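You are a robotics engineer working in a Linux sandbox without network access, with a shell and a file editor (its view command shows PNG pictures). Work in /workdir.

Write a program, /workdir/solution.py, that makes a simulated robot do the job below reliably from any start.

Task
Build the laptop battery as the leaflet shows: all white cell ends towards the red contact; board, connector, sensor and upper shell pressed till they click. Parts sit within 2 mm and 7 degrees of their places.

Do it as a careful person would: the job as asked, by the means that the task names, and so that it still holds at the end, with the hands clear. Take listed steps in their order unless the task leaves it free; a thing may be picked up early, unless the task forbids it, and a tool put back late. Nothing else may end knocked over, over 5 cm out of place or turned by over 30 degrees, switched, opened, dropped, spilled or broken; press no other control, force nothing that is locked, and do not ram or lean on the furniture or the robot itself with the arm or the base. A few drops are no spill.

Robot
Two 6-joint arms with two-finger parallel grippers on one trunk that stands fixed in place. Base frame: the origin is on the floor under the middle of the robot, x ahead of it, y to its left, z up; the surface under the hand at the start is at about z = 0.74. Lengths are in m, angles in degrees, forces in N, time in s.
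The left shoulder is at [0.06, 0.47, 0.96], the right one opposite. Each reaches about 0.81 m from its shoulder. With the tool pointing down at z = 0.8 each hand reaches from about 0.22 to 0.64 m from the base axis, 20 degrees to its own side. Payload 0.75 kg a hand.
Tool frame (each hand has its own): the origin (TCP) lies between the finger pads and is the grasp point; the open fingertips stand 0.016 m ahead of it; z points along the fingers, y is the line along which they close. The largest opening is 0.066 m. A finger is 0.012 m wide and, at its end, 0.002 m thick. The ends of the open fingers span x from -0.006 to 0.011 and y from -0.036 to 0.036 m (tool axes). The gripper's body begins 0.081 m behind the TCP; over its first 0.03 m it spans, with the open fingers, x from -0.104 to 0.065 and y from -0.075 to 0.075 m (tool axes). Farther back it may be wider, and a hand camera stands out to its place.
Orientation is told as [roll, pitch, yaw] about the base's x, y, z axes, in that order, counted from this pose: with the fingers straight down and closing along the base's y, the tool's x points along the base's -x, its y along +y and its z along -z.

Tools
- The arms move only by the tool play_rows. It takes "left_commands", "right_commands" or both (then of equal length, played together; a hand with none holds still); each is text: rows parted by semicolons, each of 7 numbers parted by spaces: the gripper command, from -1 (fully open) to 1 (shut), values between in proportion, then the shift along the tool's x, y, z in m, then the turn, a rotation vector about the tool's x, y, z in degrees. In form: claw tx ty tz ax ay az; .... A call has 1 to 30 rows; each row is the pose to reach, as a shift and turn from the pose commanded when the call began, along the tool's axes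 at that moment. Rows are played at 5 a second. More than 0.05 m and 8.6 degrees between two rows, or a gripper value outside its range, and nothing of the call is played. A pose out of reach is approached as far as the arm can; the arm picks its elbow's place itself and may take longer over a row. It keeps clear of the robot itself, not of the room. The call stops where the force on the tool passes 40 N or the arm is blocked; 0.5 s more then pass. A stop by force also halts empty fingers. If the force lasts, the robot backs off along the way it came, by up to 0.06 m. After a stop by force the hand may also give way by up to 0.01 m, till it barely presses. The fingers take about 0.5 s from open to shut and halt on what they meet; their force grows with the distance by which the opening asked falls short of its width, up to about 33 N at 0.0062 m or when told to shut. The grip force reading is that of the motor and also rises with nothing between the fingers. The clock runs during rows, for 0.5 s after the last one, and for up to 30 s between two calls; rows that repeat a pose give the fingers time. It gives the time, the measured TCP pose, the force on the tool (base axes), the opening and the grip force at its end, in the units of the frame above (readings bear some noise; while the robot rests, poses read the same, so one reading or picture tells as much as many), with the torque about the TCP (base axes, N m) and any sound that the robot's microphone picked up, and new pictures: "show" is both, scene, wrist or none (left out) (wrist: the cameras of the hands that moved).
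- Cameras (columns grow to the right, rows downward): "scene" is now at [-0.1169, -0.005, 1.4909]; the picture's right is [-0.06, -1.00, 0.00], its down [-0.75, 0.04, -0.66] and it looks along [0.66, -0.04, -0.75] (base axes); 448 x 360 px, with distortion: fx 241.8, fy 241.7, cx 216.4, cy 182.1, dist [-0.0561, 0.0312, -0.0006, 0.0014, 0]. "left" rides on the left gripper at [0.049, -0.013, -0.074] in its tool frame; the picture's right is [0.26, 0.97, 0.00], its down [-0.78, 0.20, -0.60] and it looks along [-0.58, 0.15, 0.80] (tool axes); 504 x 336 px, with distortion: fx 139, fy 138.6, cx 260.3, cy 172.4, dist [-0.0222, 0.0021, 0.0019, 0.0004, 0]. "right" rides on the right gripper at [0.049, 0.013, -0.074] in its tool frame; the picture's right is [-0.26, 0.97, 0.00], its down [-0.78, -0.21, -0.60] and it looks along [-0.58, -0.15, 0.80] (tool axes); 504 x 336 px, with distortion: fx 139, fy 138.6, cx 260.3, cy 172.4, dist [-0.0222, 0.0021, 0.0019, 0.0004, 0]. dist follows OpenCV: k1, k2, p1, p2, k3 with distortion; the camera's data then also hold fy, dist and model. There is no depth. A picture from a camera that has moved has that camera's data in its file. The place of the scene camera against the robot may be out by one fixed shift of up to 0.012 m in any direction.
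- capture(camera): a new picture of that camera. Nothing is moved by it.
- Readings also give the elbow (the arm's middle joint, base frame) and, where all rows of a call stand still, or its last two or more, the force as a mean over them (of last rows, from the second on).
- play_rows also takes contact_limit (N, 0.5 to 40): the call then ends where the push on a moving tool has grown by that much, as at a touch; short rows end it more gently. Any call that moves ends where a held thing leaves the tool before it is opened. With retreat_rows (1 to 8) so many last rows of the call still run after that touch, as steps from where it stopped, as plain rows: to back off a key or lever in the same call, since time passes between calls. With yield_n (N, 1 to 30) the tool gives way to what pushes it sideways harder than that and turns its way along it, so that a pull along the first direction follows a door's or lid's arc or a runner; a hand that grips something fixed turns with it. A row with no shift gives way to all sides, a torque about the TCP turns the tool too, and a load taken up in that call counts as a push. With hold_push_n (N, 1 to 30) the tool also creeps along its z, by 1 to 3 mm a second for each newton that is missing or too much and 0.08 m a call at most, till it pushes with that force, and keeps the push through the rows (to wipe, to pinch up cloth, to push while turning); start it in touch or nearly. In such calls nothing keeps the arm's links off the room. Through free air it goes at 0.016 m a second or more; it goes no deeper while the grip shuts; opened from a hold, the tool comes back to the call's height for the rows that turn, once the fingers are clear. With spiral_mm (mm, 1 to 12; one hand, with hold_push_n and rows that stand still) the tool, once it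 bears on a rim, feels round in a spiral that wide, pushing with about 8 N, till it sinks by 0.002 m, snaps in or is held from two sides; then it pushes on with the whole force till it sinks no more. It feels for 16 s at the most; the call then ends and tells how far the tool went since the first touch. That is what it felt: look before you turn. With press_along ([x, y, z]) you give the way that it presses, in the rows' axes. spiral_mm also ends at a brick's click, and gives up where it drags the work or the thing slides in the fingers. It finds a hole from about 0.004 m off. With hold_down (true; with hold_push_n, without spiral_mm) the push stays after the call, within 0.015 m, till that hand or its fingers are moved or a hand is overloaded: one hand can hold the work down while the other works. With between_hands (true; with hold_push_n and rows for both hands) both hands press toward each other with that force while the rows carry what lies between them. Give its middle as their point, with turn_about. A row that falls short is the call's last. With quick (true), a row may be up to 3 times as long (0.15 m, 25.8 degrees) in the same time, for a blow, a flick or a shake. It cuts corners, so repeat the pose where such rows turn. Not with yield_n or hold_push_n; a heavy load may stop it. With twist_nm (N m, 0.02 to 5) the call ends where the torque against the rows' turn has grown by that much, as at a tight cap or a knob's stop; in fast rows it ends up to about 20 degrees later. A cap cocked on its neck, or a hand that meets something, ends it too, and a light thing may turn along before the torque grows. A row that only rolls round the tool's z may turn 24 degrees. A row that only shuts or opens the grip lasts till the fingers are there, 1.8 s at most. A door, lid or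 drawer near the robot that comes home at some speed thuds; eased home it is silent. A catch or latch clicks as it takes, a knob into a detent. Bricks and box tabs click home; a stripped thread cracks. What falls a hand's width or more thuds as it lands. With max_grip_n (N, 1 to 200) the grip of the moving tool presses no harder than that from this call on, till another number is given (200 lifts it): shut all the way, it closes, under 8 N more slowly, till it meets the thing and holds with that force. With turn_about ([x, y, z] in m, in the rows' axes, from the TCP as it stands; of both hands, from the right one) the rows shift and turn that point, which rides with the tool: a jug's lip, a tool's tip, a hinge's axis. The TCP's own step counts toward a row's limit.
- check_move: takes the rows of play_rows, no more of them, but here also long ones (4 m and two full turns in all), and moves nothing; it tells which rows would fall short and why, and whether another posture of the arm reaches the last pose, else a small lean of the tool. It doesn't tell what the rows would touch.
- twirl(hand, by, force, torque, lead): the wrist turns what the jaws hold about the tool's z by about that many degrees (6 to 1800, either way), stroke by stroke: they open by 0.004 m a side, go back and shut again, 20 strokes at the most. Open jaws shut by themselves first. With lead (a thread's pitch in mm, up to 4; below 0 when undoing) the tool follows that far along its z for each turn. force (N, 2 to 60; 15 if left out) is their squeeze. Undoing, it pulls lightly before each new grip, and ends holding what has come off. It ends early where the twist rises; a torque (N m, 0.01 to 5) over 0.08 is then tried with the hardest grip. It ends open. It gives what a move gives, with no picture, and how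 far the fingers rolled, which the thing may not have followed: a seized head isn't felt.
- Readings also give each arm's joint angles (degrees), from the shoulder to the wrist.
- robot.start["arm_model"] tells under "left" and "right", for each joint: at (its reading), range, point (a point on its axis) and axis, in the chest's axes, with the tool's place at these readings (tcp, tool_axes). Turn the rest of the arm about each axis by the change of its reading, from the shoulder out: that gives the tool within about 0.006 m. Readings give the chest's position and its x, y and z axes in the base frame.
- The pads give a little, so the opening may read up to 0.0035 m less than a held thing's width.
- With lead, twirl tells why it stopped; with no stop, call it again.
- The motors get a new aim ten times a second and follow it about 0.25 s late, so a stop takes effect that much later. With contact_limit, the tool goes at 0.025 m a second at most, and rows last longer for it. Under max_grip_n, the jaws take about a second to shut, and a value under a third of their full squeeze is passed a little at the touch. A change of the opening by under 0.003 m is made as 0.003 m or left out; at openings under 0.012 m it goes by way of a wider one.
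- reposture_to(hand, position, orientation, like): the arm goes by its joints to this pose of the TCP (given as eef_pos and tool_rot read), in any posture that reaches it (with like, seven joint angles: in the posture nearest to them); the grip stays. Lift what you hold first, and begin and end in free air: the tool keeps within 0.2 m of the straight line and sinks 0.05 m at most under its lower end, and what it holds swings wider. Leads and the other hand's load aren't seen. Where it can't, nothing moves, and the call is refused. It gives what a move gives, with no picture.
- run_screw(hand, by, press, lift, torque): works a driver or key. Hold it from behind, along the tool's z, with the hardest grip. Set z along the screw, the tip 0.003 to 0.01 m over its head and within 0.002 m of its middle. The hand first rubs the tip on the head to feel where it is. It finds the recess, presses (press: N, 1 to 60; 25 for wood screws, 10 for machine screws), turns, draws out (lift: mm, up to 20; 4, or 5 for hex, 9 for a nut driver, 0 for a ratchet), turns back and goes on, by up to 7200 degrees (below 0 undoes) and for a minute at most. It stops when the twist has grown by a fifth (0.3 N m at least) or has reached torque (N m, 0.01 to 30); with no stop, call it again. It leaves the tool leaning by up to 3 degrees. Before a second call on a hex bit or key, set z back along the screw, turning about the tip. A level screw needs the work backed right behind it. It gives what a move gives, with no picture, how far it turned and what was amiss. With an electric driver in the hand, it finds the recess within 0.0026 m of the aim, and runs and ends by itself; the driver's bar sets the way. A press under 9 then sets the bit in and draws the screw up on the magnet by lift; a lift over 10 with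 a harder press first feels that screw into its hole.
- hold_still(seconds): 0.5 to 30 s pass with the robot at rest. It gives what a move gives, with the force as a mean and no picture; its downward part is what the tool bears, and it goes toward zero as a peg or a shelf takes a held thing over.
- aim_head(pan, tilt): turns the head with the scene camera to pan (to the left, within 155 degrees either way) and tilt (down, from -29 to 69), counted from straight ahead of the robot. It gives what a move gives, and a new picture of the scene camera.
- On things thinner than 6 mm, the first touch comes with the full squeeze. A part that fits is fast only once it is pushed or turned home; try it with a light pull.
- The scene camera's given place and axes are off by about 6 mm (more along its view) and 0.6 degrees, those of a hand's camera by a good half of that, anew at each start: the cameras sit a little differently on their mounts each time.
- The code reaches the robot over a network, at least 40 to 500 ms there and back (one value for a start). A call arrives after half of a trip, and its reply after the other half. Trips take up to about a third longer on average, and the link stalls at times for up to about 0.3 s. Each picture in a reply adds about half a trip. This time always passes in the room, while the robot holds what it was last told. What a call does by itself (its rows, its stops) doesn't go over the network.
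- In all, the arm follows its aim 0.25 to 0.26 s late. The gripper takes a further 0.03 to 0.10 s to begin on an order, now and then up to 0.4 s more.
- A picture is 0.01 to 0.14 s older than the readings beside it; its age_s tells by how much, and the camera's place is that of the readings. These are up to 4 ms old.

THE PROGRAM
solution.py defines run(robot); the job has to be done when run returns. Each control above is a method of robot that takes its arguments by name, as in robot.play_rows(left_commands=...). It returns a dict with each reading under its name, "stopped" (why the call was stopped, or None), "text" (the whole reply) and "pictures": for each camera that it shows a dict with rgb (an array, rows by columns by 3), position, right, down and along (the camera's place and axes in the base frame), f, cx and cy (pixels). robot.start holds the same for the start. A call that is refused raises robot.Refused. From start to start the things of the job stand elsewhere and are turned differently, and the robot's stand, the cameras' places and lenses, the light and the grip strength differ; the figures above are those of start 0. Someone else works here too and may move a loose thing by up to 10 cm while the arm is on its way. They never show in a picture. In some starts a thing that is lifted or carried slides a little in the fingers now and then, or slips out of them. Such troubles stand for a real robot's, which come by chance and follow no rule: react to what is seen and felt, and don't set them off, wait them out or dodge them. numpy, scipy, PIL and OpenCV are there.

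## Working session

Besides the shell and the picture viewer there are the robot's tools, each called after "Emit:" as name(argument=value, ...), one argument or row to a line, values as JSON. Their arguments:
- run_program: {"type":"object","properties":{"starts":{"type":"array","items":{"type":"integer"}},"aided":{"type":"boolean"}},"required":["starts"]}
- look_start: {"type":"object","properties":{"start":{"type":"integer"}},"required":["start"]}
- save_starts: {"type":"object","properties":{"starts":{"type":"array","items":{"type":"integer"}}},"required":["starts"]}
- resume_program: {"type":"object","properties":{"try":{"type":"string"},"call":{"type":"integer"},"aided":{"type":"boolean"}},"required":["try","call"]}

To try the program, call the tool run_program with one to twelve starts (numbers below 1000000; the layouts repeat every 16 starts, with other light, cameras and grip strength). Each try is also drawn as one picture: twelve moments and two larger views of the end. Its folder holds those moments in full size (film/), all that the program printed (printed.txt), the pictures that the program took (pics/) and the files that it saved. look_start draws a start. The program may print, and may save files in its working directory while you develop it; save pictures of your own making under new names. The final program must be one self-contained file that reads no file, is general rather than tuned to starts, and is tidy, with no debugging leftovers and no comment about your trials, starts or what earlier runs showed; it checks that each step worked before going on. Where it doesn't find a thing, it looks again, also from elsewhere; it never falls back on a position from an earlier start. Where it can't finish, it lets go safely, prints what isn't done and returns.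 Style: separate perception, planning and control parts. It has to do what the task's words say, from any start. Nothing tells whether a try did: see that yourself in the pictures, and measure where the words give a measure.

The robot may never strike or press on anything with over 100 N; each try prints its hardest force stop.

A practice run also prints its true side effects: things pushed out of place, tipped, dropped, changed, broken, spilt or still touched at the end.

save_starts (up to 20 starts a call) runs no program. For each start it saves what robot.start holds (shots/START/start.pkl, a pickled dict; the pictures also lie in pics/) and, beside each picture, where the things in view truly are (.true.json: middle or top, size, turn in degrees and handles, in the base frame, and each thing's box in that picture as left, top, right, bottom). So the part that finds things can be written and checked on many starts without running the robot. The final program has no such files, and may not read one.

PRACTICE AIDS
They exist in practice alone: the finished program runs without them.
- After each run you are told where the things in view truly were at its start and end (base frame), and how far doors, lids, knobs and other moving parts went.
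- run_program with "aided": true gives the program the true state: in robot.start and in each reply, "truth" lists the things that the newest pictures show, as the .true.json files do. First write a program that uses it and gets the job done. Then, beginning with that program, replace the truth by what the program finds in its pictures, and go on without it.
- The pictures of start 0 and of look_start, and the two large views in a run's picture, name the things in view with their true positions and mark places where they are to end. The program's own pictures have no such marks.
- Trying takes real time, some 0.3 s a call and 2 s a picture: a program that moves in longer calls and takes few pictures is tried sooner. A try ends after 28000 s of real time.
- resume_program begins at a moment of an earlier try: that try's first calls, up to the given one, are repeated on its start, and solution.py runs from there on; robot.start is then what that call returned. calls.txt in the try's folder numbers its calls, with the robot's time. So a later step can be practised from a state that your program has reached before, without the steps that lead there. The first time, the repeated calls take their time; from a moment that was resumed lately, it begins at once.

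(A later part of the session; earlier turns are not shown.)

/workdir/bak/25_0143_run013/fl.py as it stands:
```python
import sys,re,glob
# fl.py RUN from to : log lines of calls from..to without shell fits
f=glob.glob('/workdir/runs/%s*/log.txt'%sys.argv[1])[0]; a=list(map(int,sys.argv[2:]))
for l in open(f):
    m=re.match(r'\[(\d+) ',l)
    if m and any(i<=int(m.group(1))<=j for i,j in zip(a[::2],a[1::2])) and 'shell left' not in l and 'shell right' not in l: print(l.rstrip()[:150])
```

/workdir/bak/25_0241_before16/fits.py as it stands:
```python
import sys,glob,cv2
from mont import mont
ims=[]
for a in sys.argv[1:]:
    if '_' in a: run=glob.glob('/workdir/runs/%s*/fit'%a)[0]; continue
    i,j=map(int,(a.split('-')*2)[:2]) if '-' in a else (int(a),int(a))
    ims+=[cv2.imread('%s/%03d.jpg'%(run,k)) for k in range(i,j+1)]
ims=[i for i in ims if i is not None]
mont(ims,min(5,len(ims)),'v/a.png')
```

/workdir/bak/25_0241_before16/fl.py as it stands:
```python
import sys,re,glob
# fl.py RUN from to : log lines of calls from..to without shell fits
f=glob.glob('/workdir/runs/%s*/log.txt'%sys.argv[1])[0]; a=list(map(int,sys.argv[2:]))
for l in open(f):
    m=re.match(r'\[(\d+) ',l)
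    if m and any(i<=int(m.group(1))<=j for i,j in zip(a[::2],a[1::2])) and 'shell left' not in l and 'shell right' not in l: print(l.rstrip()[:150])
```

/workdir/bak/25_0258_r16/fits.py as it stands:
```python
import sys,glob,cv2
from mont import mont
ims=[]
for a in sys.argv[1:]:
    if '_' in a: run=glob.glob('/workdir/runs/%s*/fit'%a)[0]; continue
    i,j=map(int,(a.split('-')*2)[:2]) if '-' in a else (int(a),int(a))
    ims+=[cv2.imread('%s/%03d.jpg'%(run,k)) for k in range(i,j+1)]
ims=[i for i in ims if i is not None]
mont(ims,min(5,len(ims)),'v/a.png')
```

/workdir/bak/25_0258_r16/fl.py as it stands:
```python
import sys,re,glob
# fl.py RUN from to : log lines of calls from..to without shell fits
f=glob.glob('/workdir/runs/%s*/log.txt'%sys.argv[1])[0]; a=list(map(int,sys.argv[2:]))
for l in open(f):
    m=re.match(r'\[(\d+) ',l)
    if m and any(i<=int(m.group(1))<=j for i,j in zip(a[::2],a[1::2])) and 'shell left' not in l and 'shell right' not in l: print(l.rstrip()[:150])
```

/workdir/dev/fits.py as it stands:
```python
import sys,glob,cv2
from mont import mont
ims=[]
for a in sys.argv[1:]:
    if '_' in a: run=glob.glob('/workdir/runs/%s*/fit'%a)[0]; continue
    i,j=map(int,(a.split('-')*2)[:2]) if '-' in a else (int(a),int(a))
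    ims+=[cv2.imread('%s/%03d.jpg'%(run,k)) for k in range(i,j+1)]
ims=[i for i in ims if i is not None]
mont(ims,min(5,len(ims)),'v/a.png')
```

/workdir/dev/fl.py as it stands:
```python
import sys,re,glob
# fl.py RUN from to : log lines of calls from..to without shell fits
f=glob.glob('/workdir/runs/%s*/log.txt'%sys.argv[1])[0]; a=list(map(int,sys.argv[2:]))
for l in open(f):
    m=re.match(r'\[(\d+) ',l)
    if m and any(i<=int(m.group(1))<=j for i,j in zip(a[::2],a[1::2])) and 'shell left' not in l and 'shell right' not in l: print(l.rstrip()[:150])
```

```bash
cd /workdir; python3 dev/fl.py 016_start50 405 424 | cut -c1-220; python3 dev/fl.py 016_start57 528 548 | cut -c1-220; ls runs/016_start50/fit | sed -n 1,5p; ls runs/016_start50/pics | wc -l
```

```text
[407 961]  fit 168 lying battery cell agr 0.30 len 194 [0.5 1.2 -2.0 -2.1 -0.1 -0.7] share 0.72 [0.0]
[407 961]    truth lying err [-0.0 1.2 -1.0] tool [-1.2 0.2 0.9] start off 1.2 tilt 23
[407 961] review battery cell [0.1 1.2 0.2 0.9 1.2 -2.2] False True
[407 961] === STEP 11 battery cell cpu 100
[407 961] plan battery cell 5.3 (right,False) [615.0 -48.1 749.0]
[409 971]  fit 169 lying battery cell agr 0.29 len 185 [-3.0 -1.4 5.4 -14.3 0.4 -12.9] share 0.58 [0.0 -180.6]
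[409 971]    truth lying err [-6.0 8.5 5.4] tool [-10.6 2.5 -4.3] start off 10.3 tilt 0
[409 971] plan battery cell 4.9 (right,False) [612.0 -49.5 754.4]
[411 980]  fit 170 lying battery cell agr 0.31 len 226 [5.7 0.2 -5.7 0.5 -0.1 4.4] share 0.87 [0.0]
[411 980]    truth lying err [-0.3 8.7 -0.3] tool [8.7 -0.6 0.1] start off 11.7 tilt 0
[412 982]  fit 171 lying battery cell agr 0.34 len 488 [2.4 0.2 -4.0 0.7 0.7 1.4] share 0.87 [0.0]
[412 982]    truth lying err [2.0 8.9 -4.0] tool [8.6 -0.7 5.0] start off 8.7 tilt 0
[416 988] at the grasp right [-0.1 -0.9 -0.7]
[417 990] gap 0.0 of 18.0
[417 990] TROUBLE the fingers have not got the battery cell
[419 994] plan battery cell 6.1 (right,False) [620.0 -49.1 749.0]
[420 996]  fit 172 lying battery cell agr 0.17 len 224 [26.5 7.6 5.3 -6.3 0.8 6.4] share 0.31 [0.0]
[420 996]    truth lying err [-15.4 12.5 5.3] tool [14.2 -7.9 -12.6] start off 42.2 tilt 137
[420 996] plan battery cell 8.1 (right,False) (left,True) [646.6 -41.5 754.3]
[420 996] TROUBLE the battery cell cannot be picked up
[422 1001] plan battery cell 10.6 (left,False) (right,True) [652.8 138.8 749.0]
[424 1010]  fit 173 lying battery cell agr 0.37 len 219 [4.4 -1.4 0.1 1.5 0.5 -4.0] share 0.83 [0.0 -253.0]
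[424 1010]    truth lying err [1.2 -1.6 0.1] tool [-1.9 0.3 0.6] start off 3.2 tilt 84
[530 1172]  fit 198 lying battery cell agr 0.35 len 195 [-0.0 0.4 -1.7 -1.2 0.1 -0.3] share 0.64 [0.0]
[530 1172]    truth lying err [0.4 0.4 -0.7] tool [-0.4 -0.3 0.7] start off 1.1 tilt 19
[530 1172] review battery cell [-0.2 0.4 -0.0 0.1 0.4 -1.4] False True
[530 1172] === STEP 11 battery cell cpu 113
[530 1172] plan battery cell 5.2 (left,False) (right,True) [645.6 72.0 749.0]
[531 1178]  fit 199 lying battery cell agr 0.16 len 200 [-3.0 -3.4 -1.4 0.0 -1.7 0.8] share 0.55 [0.0 -21.9]
[531 1178]    truth lying err [-7.3 -3.4 -1.4] tool [8.1 -1.5 -0.1] start off 4.4 tilt 0
[532 1180]  fit 200 lying battery cell agr 0.25 len 414 [0.2 1.8 1.9 0.3 -3.1 0.5] share 0.19 [-8.6 0.0]
[532 1180]    truth lying err [-7.2 -1.5 1.9] tool [6.3 -1.7 -3.9] start off 8.1 tilt 0
[532 1180] plan battery cell 3.9 (left,False) [642.8 70.5 750.9]
[533 1182]  fit 201 lying battery cell agr 0.35 len 193 [2.8 1.2 1.4 -0.3 6.6 -2.9] share 0.63 [0.0 -102.9]
[533 1182]    truth lying err [-4.3 -0.3 3.3] tool [2.7 -1.6 -4.4] start off 7.6 tilt 0
[533 1182] plan battery cell 4.5 (left,False) [645.7 71.7 752.3]
[535 1190]  fit 202 lying battery cell agr 0.49 len 226 [4.6 -1.1 -2.3 -0.3 -1.3 0.7] share 0.91 [0.0 -455.5]
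[535 1190]    truth lying err [0.3 -1.4 0.9] tool [0.2 1.7 -0.1] start off 5.5 tilt 0
[536 1193]  fit 203 lying battery cell agr 0.47 len 499 [0.0 -0.6 -0.8 0.2 -0.3 0.0] share 0.86 [0.0]
[536 1193]    truth lying err [0.3 -2.0 0.1] tool [-0.2 1.8 0.9] start off 1.7 tilt 0
[543 1203] at the grasp left [-2.0 -0.2 -3.9]
[543 1203] TROUBLE the fingers do not get to the battery cell
[545 1207] plan battery cell 5.4 (left,False) (right,True) [650.3 70.0 749.1]
[545 1207] TROUBLE the battery cell cannot be picked up
[547 1211] plan battery cell 11.3 (left,False) (right,True) [644.2 150.4 749.0]
000.jpg
001.jpg
002.jpg
003.jpg
004.jpg
396
```

```bash
cd /workdir; cat src/b_models.py dev/trace.py
```

```text
# ======================================================================================
# What the things look like. Every part has its origin in its middle and, when it is in
# place, the axes of the base frame. Tones are told against a table of TABLE_TONE.
# ======================================================================================

TABLE_TONE = np.array([130.0, 130.0, 130.0])
GREY, DARK, BLACK, METAL = (122, 121, 121), (58, 58, 58), (45, 44, 43), (200, 196, 190)
RED, WHITE, LABEL, PINK = (190, 72, 68), (222, 217, 206), (230, 230, 225), (185, 125, 140)
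YELLOW, BLUE, ORANGE, GREEN = (205, 177, 55), (75, 115, 192), (225, 132, 65), (68, 156, 91)


def finger_shape(side):
    """One finger of a shut gripper in the tool frame; its inner face is toed in."""
    def inner(x, z):
        return x, side * (0.1 + 0.102 * (16 - z)), z

    def outer(x, z):
        return x, side * (1.5 + 0.44 * (16 - max(z, -38))), z

    face = [(7.8, 16), (-2.1, 16), (-24.6, -45), (18.1, -38)]
    loop = [(19 + 6.8 * np.cos(a), -51.5 + 6.8 * np.sin(a)) for a in np.radians([-90, -60, -30, 0, 25, 50])]
    shape = Shape().box((-19, 17.3), (side * 6.8, side * 24.5), (-85, -57), BLACK, False)
    for corners in (face + [(-25.6, -57), (18.1, -57)], loop + [face[3], (0, -57)]):
        shape.hull([f(*corner) for corner in corners for f in (inner, outer)], BLACK)
    return shape.lines([(inner(*face[0]), inner(*face[1])), (inner(*face[1]), inner(*face[2])),
                        (inner(*face[0]), inner(*face[3])), (outer(*face[0]), outer(*face[3])),
                        (inner(*face[0]), outer(*face[0])), (inner(1, -0.8), inner(-17.6, -53.7)),
                        (inner(1, -0.8), inner(9, -42))])


OPEN = 66.0
DOWN = np.diag([-1.0, 1, -1, 1])
TIP = shift(3, 0, 16)
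FINGERS = {side: finger_shape(side) for side in (-1, 1)}


def fingers(tool, gap):
    return [(shape, tool @ shift(0, side * gap / 2, 0)) for side, shape in FINGERS.items()]


def grey(tone):
    return tone, tone, tone


def shell_shape():
    """The lower shell; its origin is on the table under its middle."""
    shape = Shape().box((-28, 15.75), (-112, 112), (0, 2.05), grey(108), False)
    shape.box((15.75, 28), (-112, 112), (0, 2.05), grey(52), False)
    shape.box((28, 34), (-112, 112), (-1, 0), grey(75), False)
    for k in (-1, 1):
        shape.box((k * 26.65, k * 28), (-112, 112), (0, 9), grey(105), False)
        shape.box((-28, 28), (k * 110.65, k * 112), (0, 9), grey(105), False)
        shape.box((k * 25, k * 26.65), (-110.65, 110.65), (0, 11.1), grey(112), False)
        shape.box((-26.65, 26.65), (k * 109.1, k * 110.65), (0, 11.1), grey(112), False)
        shape.box((-25, 15.75), (k * 107.55, k * 109.1), (2.05, 8.25), DARK if k > 0 else RED)
    for x, y, z in (28, 112, (0, 9)), (26.65, 110.65, (9, 11.1)), (25, 109.1, (2.05, 11.1)):
        shape.lines(Shape().box((-x, x), (-y, y), z, GREY).edges)
    shape.box((15.75, 18), (-109.1, 109.1), (2.05, 11), GREY)
    for y in (-102.2, -99.45), (-82.75, -79.95), (-75.15, -72.4), (-37.7, -34), (-2.1, 0.6), (101.45, 104.2):
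        shape.box((18, 25), y, (2.05, 9.7), grey(110))
    for y in (-70, 0, 70):
        shape.box((-6.1, -3.1), (y - 32.65, y + 32.65), (2.05, 10.5), grey(135))
        for k, x in itertools.product((-1, 1), ((-25, -23.2), (13.95, 15.75))):
            shape.box(x, (y + k * 32.65, y + k * 31.1), (2.05, 4), grey(70))
    return shape


def nest_shape():
    shape = Shape().box((34.15, 39.55), (-113, 113), (0, 4.25), METAL)
    for k in (-1, 1):
        for x in (-34.15, 34.15), (34.15, 39.55):
            shape.box(x, (k * 113, k * 128), (0, 4.25), METAL)
        for x in (-34.15, -28.87), (28.87, 34.15):
            shape.box(x, (k * 96.3, k * 113), (0, 4.25), METAL)
    return shape


SHELL, NEST = shell_shape(), nest_shape()
SHELL_SOLID = Shape().box((-28, 28), (-112, 112), (0, 11.1), GREY).box((-34, 39.5), (-128, 128), (0, 4.25), GREY)
TRUNK = Shape().box((-100, 145), (-600, 600), (600, 920), BLACK)
FLOOR, RIM, REST_HEIGHT = 2.05, 11.1, 6.0


UPRIGHT, FACE_UP, FACE_DOWN = np.eye(4), turn(Y, 90), turn(Y, -90)


def turned(rest, step=180, axis=Z):
    return [turn(axis, angle) @ rest for angle in range(0, 360, step)]


class Mark(collections.namedtuple("Mark", "colour height width length rests middle", defaults=[(0, 0, 0)])):
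    """A patch of colour over the table, the ways in which a part may lie along it, and where it is on the part."""


class Kind:
    """A kind of part.
    places: where it goes in the lower shell (x, y, turn).
    marks: how it shows from afar as it is laid out, and how else after a fall.
    alike: turns that change nothing. twins: turns that change only its looks.
    mouth, tilt: how high over its seat it meets its neighbours, and how steeply it is led in."""

    def __init__(self, name, shape, half, places, marks, alike=(UPRIGHT,), twins=(),
                 mouth=7.65, tilt=10.0, clicks=True, base=FLOOR):
        self.name, self.shape, self.half = name, shape, np.array(half, float)
        self.places = [shift(x, y, base + half[2]) @ turn(Z, angle) for x, y, angle in places]
        self.marks, self.alike, self.twins = marks, np.array(alike), np.array([UPRIGHT, *twins])
        self.mouth, self.tilt, self.clicks = mouth, tilt, clicks
        self.cloud = self.half * np.array(list(itertools.product((-1, 1), np.linspace(-1, 1, 3 + int(half[1] / 8)), (-1, 1))))
        self.solid = Shape().hull(np.concatenate(shape.corners), GREY)


def contact(name, colour, places):
    shape = Shape().box((-2, 2), (-20, 20), (-9, 9), colour)
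    for k in (-1, 1):
        shape.patch(2 * k, (-16, 16), (-4.5, 4.5), grey(150))
    marks = Mark(colour, 22, 6, 40, [UPRIGHT]), Mark(colour, 6, 18, 40, [FACE_UP])
    return Kind(name, shape, (2, 20, 9), [(-4.6, y, 90) for y in places], marks, alike=turned(UPRIGHT),
                mouth=RIM - FLOOR, clicks=False)


CHIPS = -32.0, 0.0, 32.0


def board_shape():
    shape = Shape().box((-1, 1), (-50, 50), (-4.4, 9), YELLOW).box((-3.1, 3.1), (-50, 50), (-9, -4.4), grey(68))
    for k, y in itertools.product((-1, 1), CHIPS):
        shape.box((k, 2.55 * k), (y - 6.9, y + 6.9), (-2.2, 6), grey(78))
    return shape


PIN_PITCH = 4.1


def connector_shape():
    shape = Shape().box((-3, 3), (-17, 17), (-12, 12), BLUE)
    for y in PIN_PITCH * np.arange(-3, 4):
        shape.box((-2, 2), (y - 0.8, y + 0.8), (12, 12.02), (200, 180, 130), False)
    return shape


def sensor_shape():
    return Shape().box((-3, 3), (-8, 8), (-9, 9), ORANGE).patch(-3, (-4.9, 4.9), (-2.4, 5.6), (190, 185, 180))


def lid_shape():
    shape = Shape().box((-28, 28), (-112, 112), (-7.5, 7.5), grey(114))
    return shape.patch((-20.05, 14.15), (-25.4, 95.15), 7.5, LABEL).patch((17.8, 25.3), (-72.4, -37.7), 7.5, BLACK)


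MINUS = contact("minus contact", grey(50), [105])
BRIDGE = contact("bridge contact", WHITE, [35, -35])
PLUS = contact("plus contact", RED, [-105])
BOARD = Kind("control board", board_shape(), (3.1, 50, 9), [(21.5, 51.0, 0)],
             [Mark(YELLOW, 7, 14, 100, turned(FACE_UP), (0, 0, 2))], twins=[turn(X, 180)], tilt=4.0)
CONNECTOR = Kind("connector", connector_shape(), (3, 17, 12), [(21.5, -55.05, 0)],
                 [Mark(BLUE, 7, 24, 34, [FACE_UP]), Mark(BLUE, 20, 8, 34, [UPRIGHT])], twins=[turn(X, 180)])
SENSOR = Kind("heat sensor", sensor_shape(), (3, 8, 9), [(21.5, -91.1, 0)],
              [Mark(ORANGE, 7, 18, 18, turned(FACE_UP, 90)), Mark(ORANGE, 7, 18, 18, turned(FACE_DOWN, 90)[:2] + [UPRIGHT])],
              twins=[turn(X, a) for a in (90, 180, 270)], tilt=17.0)
CELL = Kind("battery cell", Rod(9, (-32.5, -23.7, 32.5), (WHITE, GREEN)), (9, 32.5, 9),
            [(x, y, 0) for x in (6.35, -15.55) for y in (70, 0, -70)], [Mark(GREEN, 11, 18, 56, turned(UPRIGHT), (0, 4.4, 0))],
            alike=turned(UPRIGHT, 10, Y), twins=[turn(Z, 180)], mouth=18.0, tilt=8.0, clicks=False)
LID = Kind("upper battery shell", lid_shape(), (28, 112, 7.5), [(0, 0, 0)],
           [Mark(LABEL, 15, 34, 120, turned(UPRIGHT), (-3, 35, 7.5))], twins=[turn(Z, 180)], mouth=17.0, tilt=0.7, base=9.0)
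CONTACTS = MINUS, BRIDGE, PLUS
KINDS = *CONTACTS, BOARD, CONNECTOR, SENSOR, CELL, LID
import pickle, time, os
np.set_printoptions(suppress=True,linewidth=220,precision=2)
TR=dict(calls=[],fits=[],t0=time.time(),ims=[],n=0,verbose=True)
def trace_call(arm,free):
    TR['calls'].append((arm.side,arm.chain.inverse(arm.command),arm.q.copy(),arm.way.copy(),free,arm.reply['t'],np.r_[arm.reply[arm.side+'_wrist_force'],arm.reply[arm.side+'_wrist_torque']],arm.gap,arm.opening))
    TR['t']=arm.reply['t']
    txt=[l for l in arm.reply['text'].split('\n') if any(k in l for k in('sound','click','thud','crack','heard'))]
    if txt: note('SOUND',txt)
    if arm.reply['stopped']: note('STOPPED',str(arm.reply['stopped'])[:160].replace('\n',' '))
    if 'out of reach' in arm.reply['text']: note('SHORT',[l[:170] for l in arm.reply['text'].split('\n') if 'out of reach' in l])
    if truth_of(arm.reply): TR['truth']=truth_of(arm.reply)
def fmt(a):
    if hasattr(a,'_fields'): return ' '.join('%s %.1f'%x for x in zip(a._fields,a))
    if isinstance(a,np.ndarray): return '['+' '.join('%.1f'%x for x in a.ravel())+']'
    if isinstance(a,list) and a and isinstance(a[0],tuple): return ' '.join('('+','.join(str(x) if not isinstance(x,(float,np.floating)) else '%g'%round(float(x),2) for x in t)+')' for t in a)
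    return str(a)
def note(*a):
    with open('log.txt','a') as f: print('[%d %.0f]'%(TR['robot']._n,TR.get('t',0)),*map(fmt,a),file=f)
def trace_start(job):
    TR['robot']=job.rig.robot; TR['job']=job
    if 'dev_start' in globals(): dev_start(job)
def state_of(job):
    B=job.bench
    return dict(n=TR['robot']._n,shell=B.shell,play=B.play,clutter=B.clutter.__dict__,
        parts=[dict(p.__dict__,kind=KINDS.index(p.kind),holder=None,place=None if p.place is None else [q is p.place for q in p.kind.places].index(True)) for p in B.parts],
        arms=[dict(cal=(a.calibration.x,a.calibration.P,a.calibration.q),lag=(a.lag.x,a.lag.P),mount=a.mount,gain=a.gain,way=a.way,opening=a.opening,command=a.command) for a in job.rig.arms])
def trace_step(job,kind,place):
    k=[p is place for _,p in job.steps].index(True); note('=== STEP',k,kind.name,'cpu %.0f'%time.process_time())
    os.makedirs('st',exist_ok=True); pickle.dump(state_of(job),open('st/%d.pkl'%k,'wb'))
def picture_of(view,bodies,others=(),label='',size=330,focus=None):
    o=Outline(view,bodies,others,400)
    px=o.locate(o.edges(bodies))[0] if len(o.edge) else np.array([[0,0],[view.width,view.height]])
    lo,hi=px.min(0)-10,px.max(0)+10
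    if focus is not None: lo,hi=focus[:2],focus[2:]
    c,h=(np.add(lo,hi))/2,max(np.subtract(hi,lo).max()/2,35); z=size/(2*h)
    M=np.array([[-z,0,size/2+z*c[0]],[0,-z,size/2+z*c[1]]])
    im=cv2.warpAffine(view.rgb.clip(0,255).astype(np.uint8)[:,:,::-1],M,(size,size),flags=cv2.INTER_CUBIC)
    im=((im/255.)**.7*255).astype(np.uint8)
    for u,v in px@M[:,:2].T+M[:,2]:
        if 0<=u<size-1 and 0<=v<size-1: im[int(v+.5),int(u+.5)]=(255,0,255)
    cv2.putText(im,label,(3,13),0,.42,(0,255,255),1)
    return im
def keep_image(im):
    os.makedirs('fit',exist_ok=True); cv2.imwrite('fit/%03d.jpg'%TR['n'],im,[cv2.IMWRITE_JPEG_QUALITY,92]); TR['n']+=1
def trace_fit(tag,fit,*more):
    if not TR['verbose']: return
    view,place,others=fit.sights[-1]
    note(' fit',TR['n'],tag,'agr %.2f len %d'%(fit.agreement,fit.length),fit.x[:6],*more)
    keep_image(picture_of(view,place(fit.x),others,'%d %s %.2f'%(TR['n'],tag,fit.agreement)))
def trace_end():
    pickle.dump(TR['calls'],open('calls.pkl','wb')); note('real %.0f cpu %.0f'%(time.time()-TR['t0'],time.process_time()))
def truth_of(o):
    t=o.get('truth',[]); return t['things'] if isinstance(t,dict) else t
def truth_pose(t):
    T=shift(np.array(t['centre'])*1000); n=t['name']
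    if 'contact' in n: return T@turn(Z,t['yaw'])
    if n in('control board','connector','heat sensor'): return T@turn(Z,t['yaw']+270)@turn(Y,t['tilt'])
    return T@turn(Z,t['yaw']+90)@turn(X,0)
LIMIT,STEP_LIMIT=3200,600
class Enough(BaseException): pass
def trace_view(view): view.n=TR['robot']._n; view.truth=truth_of(view.arm.reply); view.side=view.arm.side; view.gain=view.arm.gain
def trace_move(job):
    if TR.get('t',0)>LIMIT or TR.get('t',0)-TR['t_step']>STEP_LIMIT: note('OUT OF TIME'); trace_end(); raise Enough
_step=trace_step
def trace_step(job,kind,place): TR['t_step']=TR.get('t',0); _step(job,kind,place)
_run=run
def run(robot):
    try: _run(robot)
    except Enough: print('out of time')
TR['cases']=[]
def true_frame(B):
    y=min((-90,-40,10,60,110,160),key=lambda y:abs(y-B.shell[1,3])); x=min((448,498),key=lambda x:abs(x-B.shell[0,3]))
    return B.shell@shift(-x,-y,-740)
def trace_case(B,part,views,spread,bodies,tag,T,seen):
    start=bodies(np.zeros(len(spread)),UPRIGHT)[0][1]; v=views[-1]; F=true_frame(B); true=None
    ts=[t for t in v.truth if t['name']==part.kind.name]
    if ts:
        t=min(ts,key=lambda t:np.linalg.norm(apply(F,np.array(t['centre'])*1000)-start[:3,3])); c=apply(F,np.array(t['centre'])*1000)
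        true=dict(t,at=c); d=T[:3,3]-c
        note('   truth',tag,'err',d,'tool',d@v.tool[:3,:3],'start off %.1f'%np.linalg.norm(start[:3,3]-c),'tilt',t['tilt'],'' if seen else 'UNSEEN')
    TR['cases'].append(dict(fit=TR['n']-1,tag=tag,kind=KINDS.index(part.kind),start=start,T=T,seen=seen,spread=np.array(spread),true=true,F=F,shell=B.shell,twins=part.twins,
        in_hand=part.in_hand,holder_gap=part.holder.gap if part.holder else None,others=[(KINDS.index(p.kind),p.pose) for p in B.parts if p is not part],
        views=[dict(n=w.n,side=w.side,pose=w.pose,tool=w.tool,gap=w.gap,gain=w.gain,q=w.q) for w in views]))
_end=trace_end
def trace_end(): pickle.dump(TR['cases'],open('cases.pkl','wb')); _end()
```

```bash
cd /workdir; dev/py dev/fits.py 016_start50 169 170 171 172 && cp v/a.png v/b.png; dev/py dev/fits.py 016_start57 199 200 201 202; python3 -c "
import cv2,numpy as np
a=cv2.imread('v/b.png');b=cv2.imread('v/a.png');cv2.imwrite('v/a.png',np.vstack([a,b]))"; cat src/d_detect.py
```

```text
# ======================================================================================
# Perception: finding things anywhere on the table
# ======================================================================================

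def level(xs, ys, z):
    return np.stack(np.broadcast_arrays(xs[:, None], ys, z), -1)


def sample(view, image, points):
    """What an image that goes with the view holds at a grid of points; zero outside it."""
    points = apply(inv(view.pose), points)
    pixels = np.where(points[..., 2:] > 0.3 * np.abs(points).max(-1, keepdims=True), view.pixels(points), -9)
    return cv2.remap(image, pixels.astype(np.float32), None, cv2.INTER_LINEAR)


def tones(rgb):
    """Two colour ratios and, with less weight, the brightness."""
    logs = np.log(np.asarray(rgb, np.float32) + 12)
    return np.stack([logs[..., 0] - logs[..., 1], logs[..., 2] - logs[..., 1], 0.8 * logs.mean(-1)], -1)


def nearness(seen, colour):
    """From 0 to 1: how near tones are to a colour, told against the colour of the table."""
    own = tones(colour)
    width = 0.4 * np.linalg.norm(own - tones(TABLE_TONE))
    return np.exp(-((seen - own) ** 2).sum(-1) / (2 * width ** 2)).astype(np.float32)


def table_gain(view, shell):
    """The factors that give the table round the shell its usual colour."""
    colours = sample(view, view.rgb, apply(shell, level(np.arange(-170, 170, 5.0), np.arange(-420, 280, 5.0), 0.0)))
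    colours = colours[colours.mean(-1) > 70]
    return TABLE_TONE / np.median(colours, 0) if len(colours) > 300 else np.ones(3)


def likeness(view, body, others=(), slack=0.0):
    """How much a body, shifted by up to `slack` mm, brings the expected tones nearer to the
    picture: as a sum over pixels and as a share. None where too little of it shows."""
    shape, T = body
    corners = apply(inv(view.pose) @ T, np.concatenate(shape.corners))
    pixels = view.pixels(corners)
    if corners[:, 2].min() < 20 or view.inside(pixels).mean() < 0.5:
        return None
    step = np.ptp(pixels, axis=0).max() // 90 + 1
    pad = int(round(slack * view.lens[0, 0] / corners[:, 2].mean() / step))
    low = np.floor(pixels.min(0) - 4 * step)
    size = np.ceil((pixels.max(0) - low) / step + 4).astype(int)
    grid = low + step * (np.stack(np.meshgrid(*map(np.arange, 2 * size)), -1) / 2 - 0.25)
    rays, eye, fine = view.rays(grid), view.pose[:3, 3], grid.shape[:2]
    (depth, colour), (behind, backdrop) = cast([body], eye, rays), cast(others, eye, rays)
    shown = (depth < behind) & view.inside(grid, 0).ravel()
    if shown.sum() < max(24, 0.3 * np.isfinite(depth).sum()):
        return None
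    window = cv2.warpAffine(cv2.GaussianBlur(view.rgb, (0, 0), 0.4 * step) if step > 1 else view.rgb,
                            np.c_[step * np.eye(2), low - step * pad], tuple(size + 2 * pad),
                            flags=cv2.WARP_INVERSE_MAP | cv2.INTER_LINEAR, borderMode=cv2.BORDER_REPLICATE)

    def coarse(values):
        values = cv2.GaussianBlur(np.float32(values).reshape(*fine, -1), (0, 0), 1.5)
        return cv2.resize(values, tuple(size), interpolation=cv2.INTER_AREA)

    near = cv2.dilate(coarse(shown), np.ones((7, 7))) > 0.2
    bare = near & (coarse(np.isfinite(depth) | np.isfinite(behind)) < 0.05)
    if bare.any():
        backdrop[np.isinf(behind)] = np.median(window[pad:pad + size[1], pad:pad + size[0]][bare], 0)
    with_it, without = (tones(coarse(c))[near] for c in (np.where(shown[:, None], colour, backdrop), backdrop))
    seen = np.lib.stride_tricks.sliding_window_view(tones(window), near.shape + (3,))[:, :, 0]
    seen = seen[:, :, near].reshape(-1, *with_it.shape)
    misfit, plain = (((seen - expected) ** 2).sum((1, 2)) for expected in (with_it, without))
    best = (plain - misfit).argmax()
    return (plain[best] - misfit[best]) * step ** 2, 1 - misfit[best] / plain[best]


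def pins_seen(view, T, others):
    """How much a picture speaks for a connector's pins being on the side that its pose says:
    their stripes are looked for on both sides."""
    eye, along, total = view.pose[:3, 3], np.arange(-14, 14.1, 0.5), 0.0
    for side in 1, -1:
        points = apply(T, level(np.array([-1.0, 0, 1]), along, side * CONNECTOR.half[2]))
        facing = side * T[:3, 2] @ unit(eye - points[1].mean(0))
        pixels = view.project(points[1])
        shown = view.inside(pixels) & (cast(others, eye, points[1] - eye)[0] > 1)
        period = PIN_PITCH * np.linalg.norm(np.diff(pixels, axis=0), axis=1).mean() / 0.5
        if facing > 0.4 and shown.sum() > 24 and period > 3.8:
            colours = np.log(sample(view, view.rgb, points).mean(0)[shown] + 12)
            warmth = colours[:, 0] - colours[:, 2]
            warmth -= np.polyval(np.polyfit(along[shown], warmth, 2), along[shown])
            swing_seen = 2 * abs(warmth @ np.exp(2j * np.pi * along[shown] / PIN_PITCH)) / shown.sum()
            share = swing_seen / (0.3 * np.exp(-16 / period ** 2))
            note("  pins side %d facing %.2f shown %d period %.1f swing %.3f share %.2f" % (side, facing, shown.sum(), period, swing_seen, share))  #dev
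            total += side * np.clip(3 * share - 1, -1, 1) * facing * shown.mean() * period
    return total


def find_shell(view):
    """The pose of the lower shell by its looks from above, and how well they match."""
    step, eye = 3.0, view.pose[:3, 3]
    xs, ys = np.arange(180, 820, step), np.arange(-620, 620, step)
    plan = sample(view, view.rgb, level(xs, ys, TABLE_Z + 5))
    patch = level(np.arange(-49, 50, 1.0), np.arange(-139, 140, 1.0), TABLE_Z + 5)
    best = -1.0, None
    for yaw in (0, -6, 6, 180):
        rays = (patch + 450 * X - eye).reshape(-1, 3)
        T = shift(450, 0, TABLE_Z) @ turn(Z, yaw)
        looks = cast([(SHELL, T), (NEST, T)], eye, rays)[1].reshape(patch.shape).astype(np.float32)
        looks = cv2.resize(cv2.GaussianBlur(looks, (0, 0), 3), None, fx=1 / step, fy=1 / step, interpolation=cv2.INTER_AREA)
        _, score, _, (column, row) = cv2.minMaxLoc(cv2.matchTemplate(plan, looks, cv2.TM_CCOEFF_NORMED))
        if score > best[0]:
            best = score, shift(xs[row] + 48, ys[column] + 138, TABLE_Z) @ turn(Z, yaw)
    return best


class Survey:
    """Pictures of the table from many places, taken together. Known bodies are left out of
    account; those of the backdrop may have something lying on them."""

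    STEP = 2.5
    XS, YS = np.arange(200, 800, STEP), np.arange(-600, 600, STEP)

    def __init__(self, views, known, backdrop=()):
        self.views, self.known, self.backdrop = views, known, list(backdrop)
        self.open = [self.open_pixels(view, view.hand + known) for view in views]
        self.tones = [tones(view.rgb) for view in views]
        self.on_rest = cv2.blur(np.float32(self.plan(PINK, level(self.XS, self.YS, TABLE_Z + 6)) > 0.25), (17, 17))

    @staticmethod
    def open_pixels(view, bodies):
        """1 where a picture shows none of the bodies."""
        grid = np.stack(np.meshgrid(np.arange(1, view.width, 3), np.arange(1, view.height, 3)), -1)
        free = np.isinf(cast(bodies, view.pose[:3, 3], view.rays(grid))[0]).reshape(grid.shape[:2])
        return cv2.resize(cv2.erode(np.float32(free), np.ones((3, 3))), (view.width, view.height))

    def sharpness(self, view, points):
        """Pixels for each square mm of table at these points."""
        rays = points - view.pose[:3, 3]
        return view.lens[0, 0] ** 2 * np.abs(rays[..., 2]) / np.linalg.norm(rays, axis=-1) ** 3

    def plan(self, colour, points):
        """How much the pictures together show a colour at a grid of points."""
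        total, weight = 0.0, 0.01
        for view, seen, free in zip(self.views, self.tones, self.open):
            trust = np.minimum(self.sharpness(view, points), 0.15) * sample(view, free, points)
            total, weight = total + trust * sample(view, nearness(seen, colour), points), weight + trust
        return np.float32(total / weight)

    def marks(self, mark, count, liking):
        """The likeliest places of a mark, as poses, and how much each is on a rest."""
        points, half = level(self.XS, self.YS, TABLE_Z + mark.height), np.array([mark.width, mark.length]) / 2
        plan, yaws, scores = self.plan(mark.colour, points), np.arange(0, 180, 6), []
        span = np.arange(-int(half[1] / self.STEP) - 8, int(half[1] / self.STEP) + 9) * self.STEP
        for yaw in yaws:
            local = apply(turn(Z, -yaw), level(span, span, 0.0))[..., :2]

            def mean(centre, size):
                box = np.clip(0.5 - (np.abs(local - centre) - size).max(-1) / self.STEP, 0, 1)
                return cv2.filter2D(plan, -1, np.float32(box / box.sum()))

            flanks = [mean(side * (half + 7) * axis, np.where(axis, 3, half)) for axis in np.eye(2) for side in (-1, 1)]
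            scores.append(mean(0, half) - 0.5 * np.max(flanks, 0) - 0.6 * np.mean(flanks, 0))
        best, yaw = np.max(scores, 0), yaws[np.argmax(scores, 0)]
        best *= np.exp(3 * liking(points, self.on_rest))
        for _ in range(count):
            cell = np.unravel_index(best.argmax(), best.shape)
            spot = shift(points[cell]) @ turn(Z, yaw[cell])
            yield spot, float(self.on_rest[cell])
            best[(np.abs(apply(inv(spot), points)[..., :2]) < half * (1, 1.5) + (6, 0)).all(-1)] = -1

    def judge(self, kind, mark, spot, grounds):
        """The share of the pictures' tones that a part at a spot explains at best, and its pose."""
        point = spot[None, None, :3, 3]
        worth = [float((self.sharpness(view, point) * sample(view, free, point))[0, 0])
                 for view, free in zip(self.views, self.open)]
        views = [self.views[k] for k in np.argsort(worth)[::-1][:3] if worth[k] > 0]
        best = -1.0, spot
        for rest, ground in itertools.product(mark.rests, grounds):
            T = spot @ rest @ shift(np.negative(mark.middle))
            T[2, 3] = TABLE_Z + ground + np.abs(T[2, :3]) @ kind.half
            shares = [likeness(view, (kind.shape, T), view.hand + self.known + self.backdrop, 6) for view in views]
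            shares = [share[1] for share in shares if share]
            if shares and np.median(shares) > best[0]:
                best = np.median(shares), T
        return best

    def find(self, kind, mark, count, liking):
        """Scores and poses of things that may be parts of a kind; liking(points, on_rest) adds to the score."""
        for spot, on_rest in self.marks(mark, count, liking):
            in_shell = any(shape.clearance(apply(inv(T), np.r_[spot[:2, 3], TABLE_Z])) < 0.1 for shape, T in self.backdrop)
            grounds = (FLOOR, RIM) if in_shell else (REST_HEIGHT * min(1, 2.5 * on_rest),)
            share, T = self.judge(kind, mark, spot, grounds)
            yield share + liking(spot[:3, 3], on_rest), T

    def clutter(self, parts):
        """What else is on the table. Space is free over bare table and where pictures look through
        it at bare table. That makes thin things too low, and wide ones that hide nothing too high."""
        plain = [(np.abs(seen - tones(TABLE_TONE)) < (0.09, 0.09, 0.2)).all(-1) * free
                 for seen, free in zip(self.tones, self.open)]
        pink = [np.float32(nearness(seen, PINK) > 0.3) * free for seen, free in zip(self.tones, self.open)]
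        bare = list(map(np.maximum, plain, pink))

        def share(images, height):
            points = level(Clutter.XS, Clutter.YS, TABLE_Z + height)
            shown, seen = (sum(map(sample, self.views, each, itertools.repeat(points))) for each in (images, self.open))
            return shown / (seen + 0.1)

        known = np.any([shape.clearance(apply(inv(T), level(Clutter.XS, Clutter.YS, T[2, 3]))) < 18
                        for shape, T in parts], 0)
        low = share(bare, 3) > 0.35
        standing, heights = ~low & ~known & (np.cumsum(low, 0) > 2), np.zeros(low.shape, np.float32)
        flat = cv2.erode(np.uint8(standing & (np.cumsum(low[::-1], 0)[::-1] > 12)), np.ones((15, 15)))
        flat = cv2.dilate(flat, np.ones((25, 25))) > 0
        for height in range(15, 120, 15):
            standing &= cv2.erode(share(bare, height), np.ones((3, 3))) < 0.35
            heights[standing] = 1.5 * height + 10
            standing &= ~flat
        rests = cv2.morphologyEx(np.uint8(share(pink, REST_HEIGHT) > 0.4), cv2.MORPH_CLOSE, np.ones((9, 9))) > 0
        return Clutter(heights, (known | (share(plain, 3) > 0.45)) & ~rests)


class Clutter:
    """Maps of how high other things may stand on the table, and of how much of it is bare."""

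    STEP = 6.0
    XS, YS = np.arange(200, 800, STEP), np.arange(-600, 600, STEP)

    def __init__(self, heights, bare):
        self.heights = cv2.dilate(heights, np.ones((5, 5)))
        for _ in range(8):
            self.heights = np.maximum(self.heights, cv2.dilate(self.heights, np.ones((3, 3))) - 3 * self.STEP)
        self.room = cv2.distanceTransform(np.uint8(bare), cv2.DIST_L2, 3) * self.STEP

    def at(self, image, points):
        cells = np.rint((points[..., :2] - (self.XS[0], self.YS[0])) / self.STEP).astype(int)
        return image[cells[..., 0].clip(0, len(self.XS) - 1), cells[..., 1].clip(0, len(self.YS) - 1)]

    def depth(self, points):
        """How deep each set of points reaches into what may stand there."""
        heights = self.at(self.heights, points)
        return np.where(heights > 0, TABLE_Z + heights - points[..., 2], 0).max(-1).clip(0)
```

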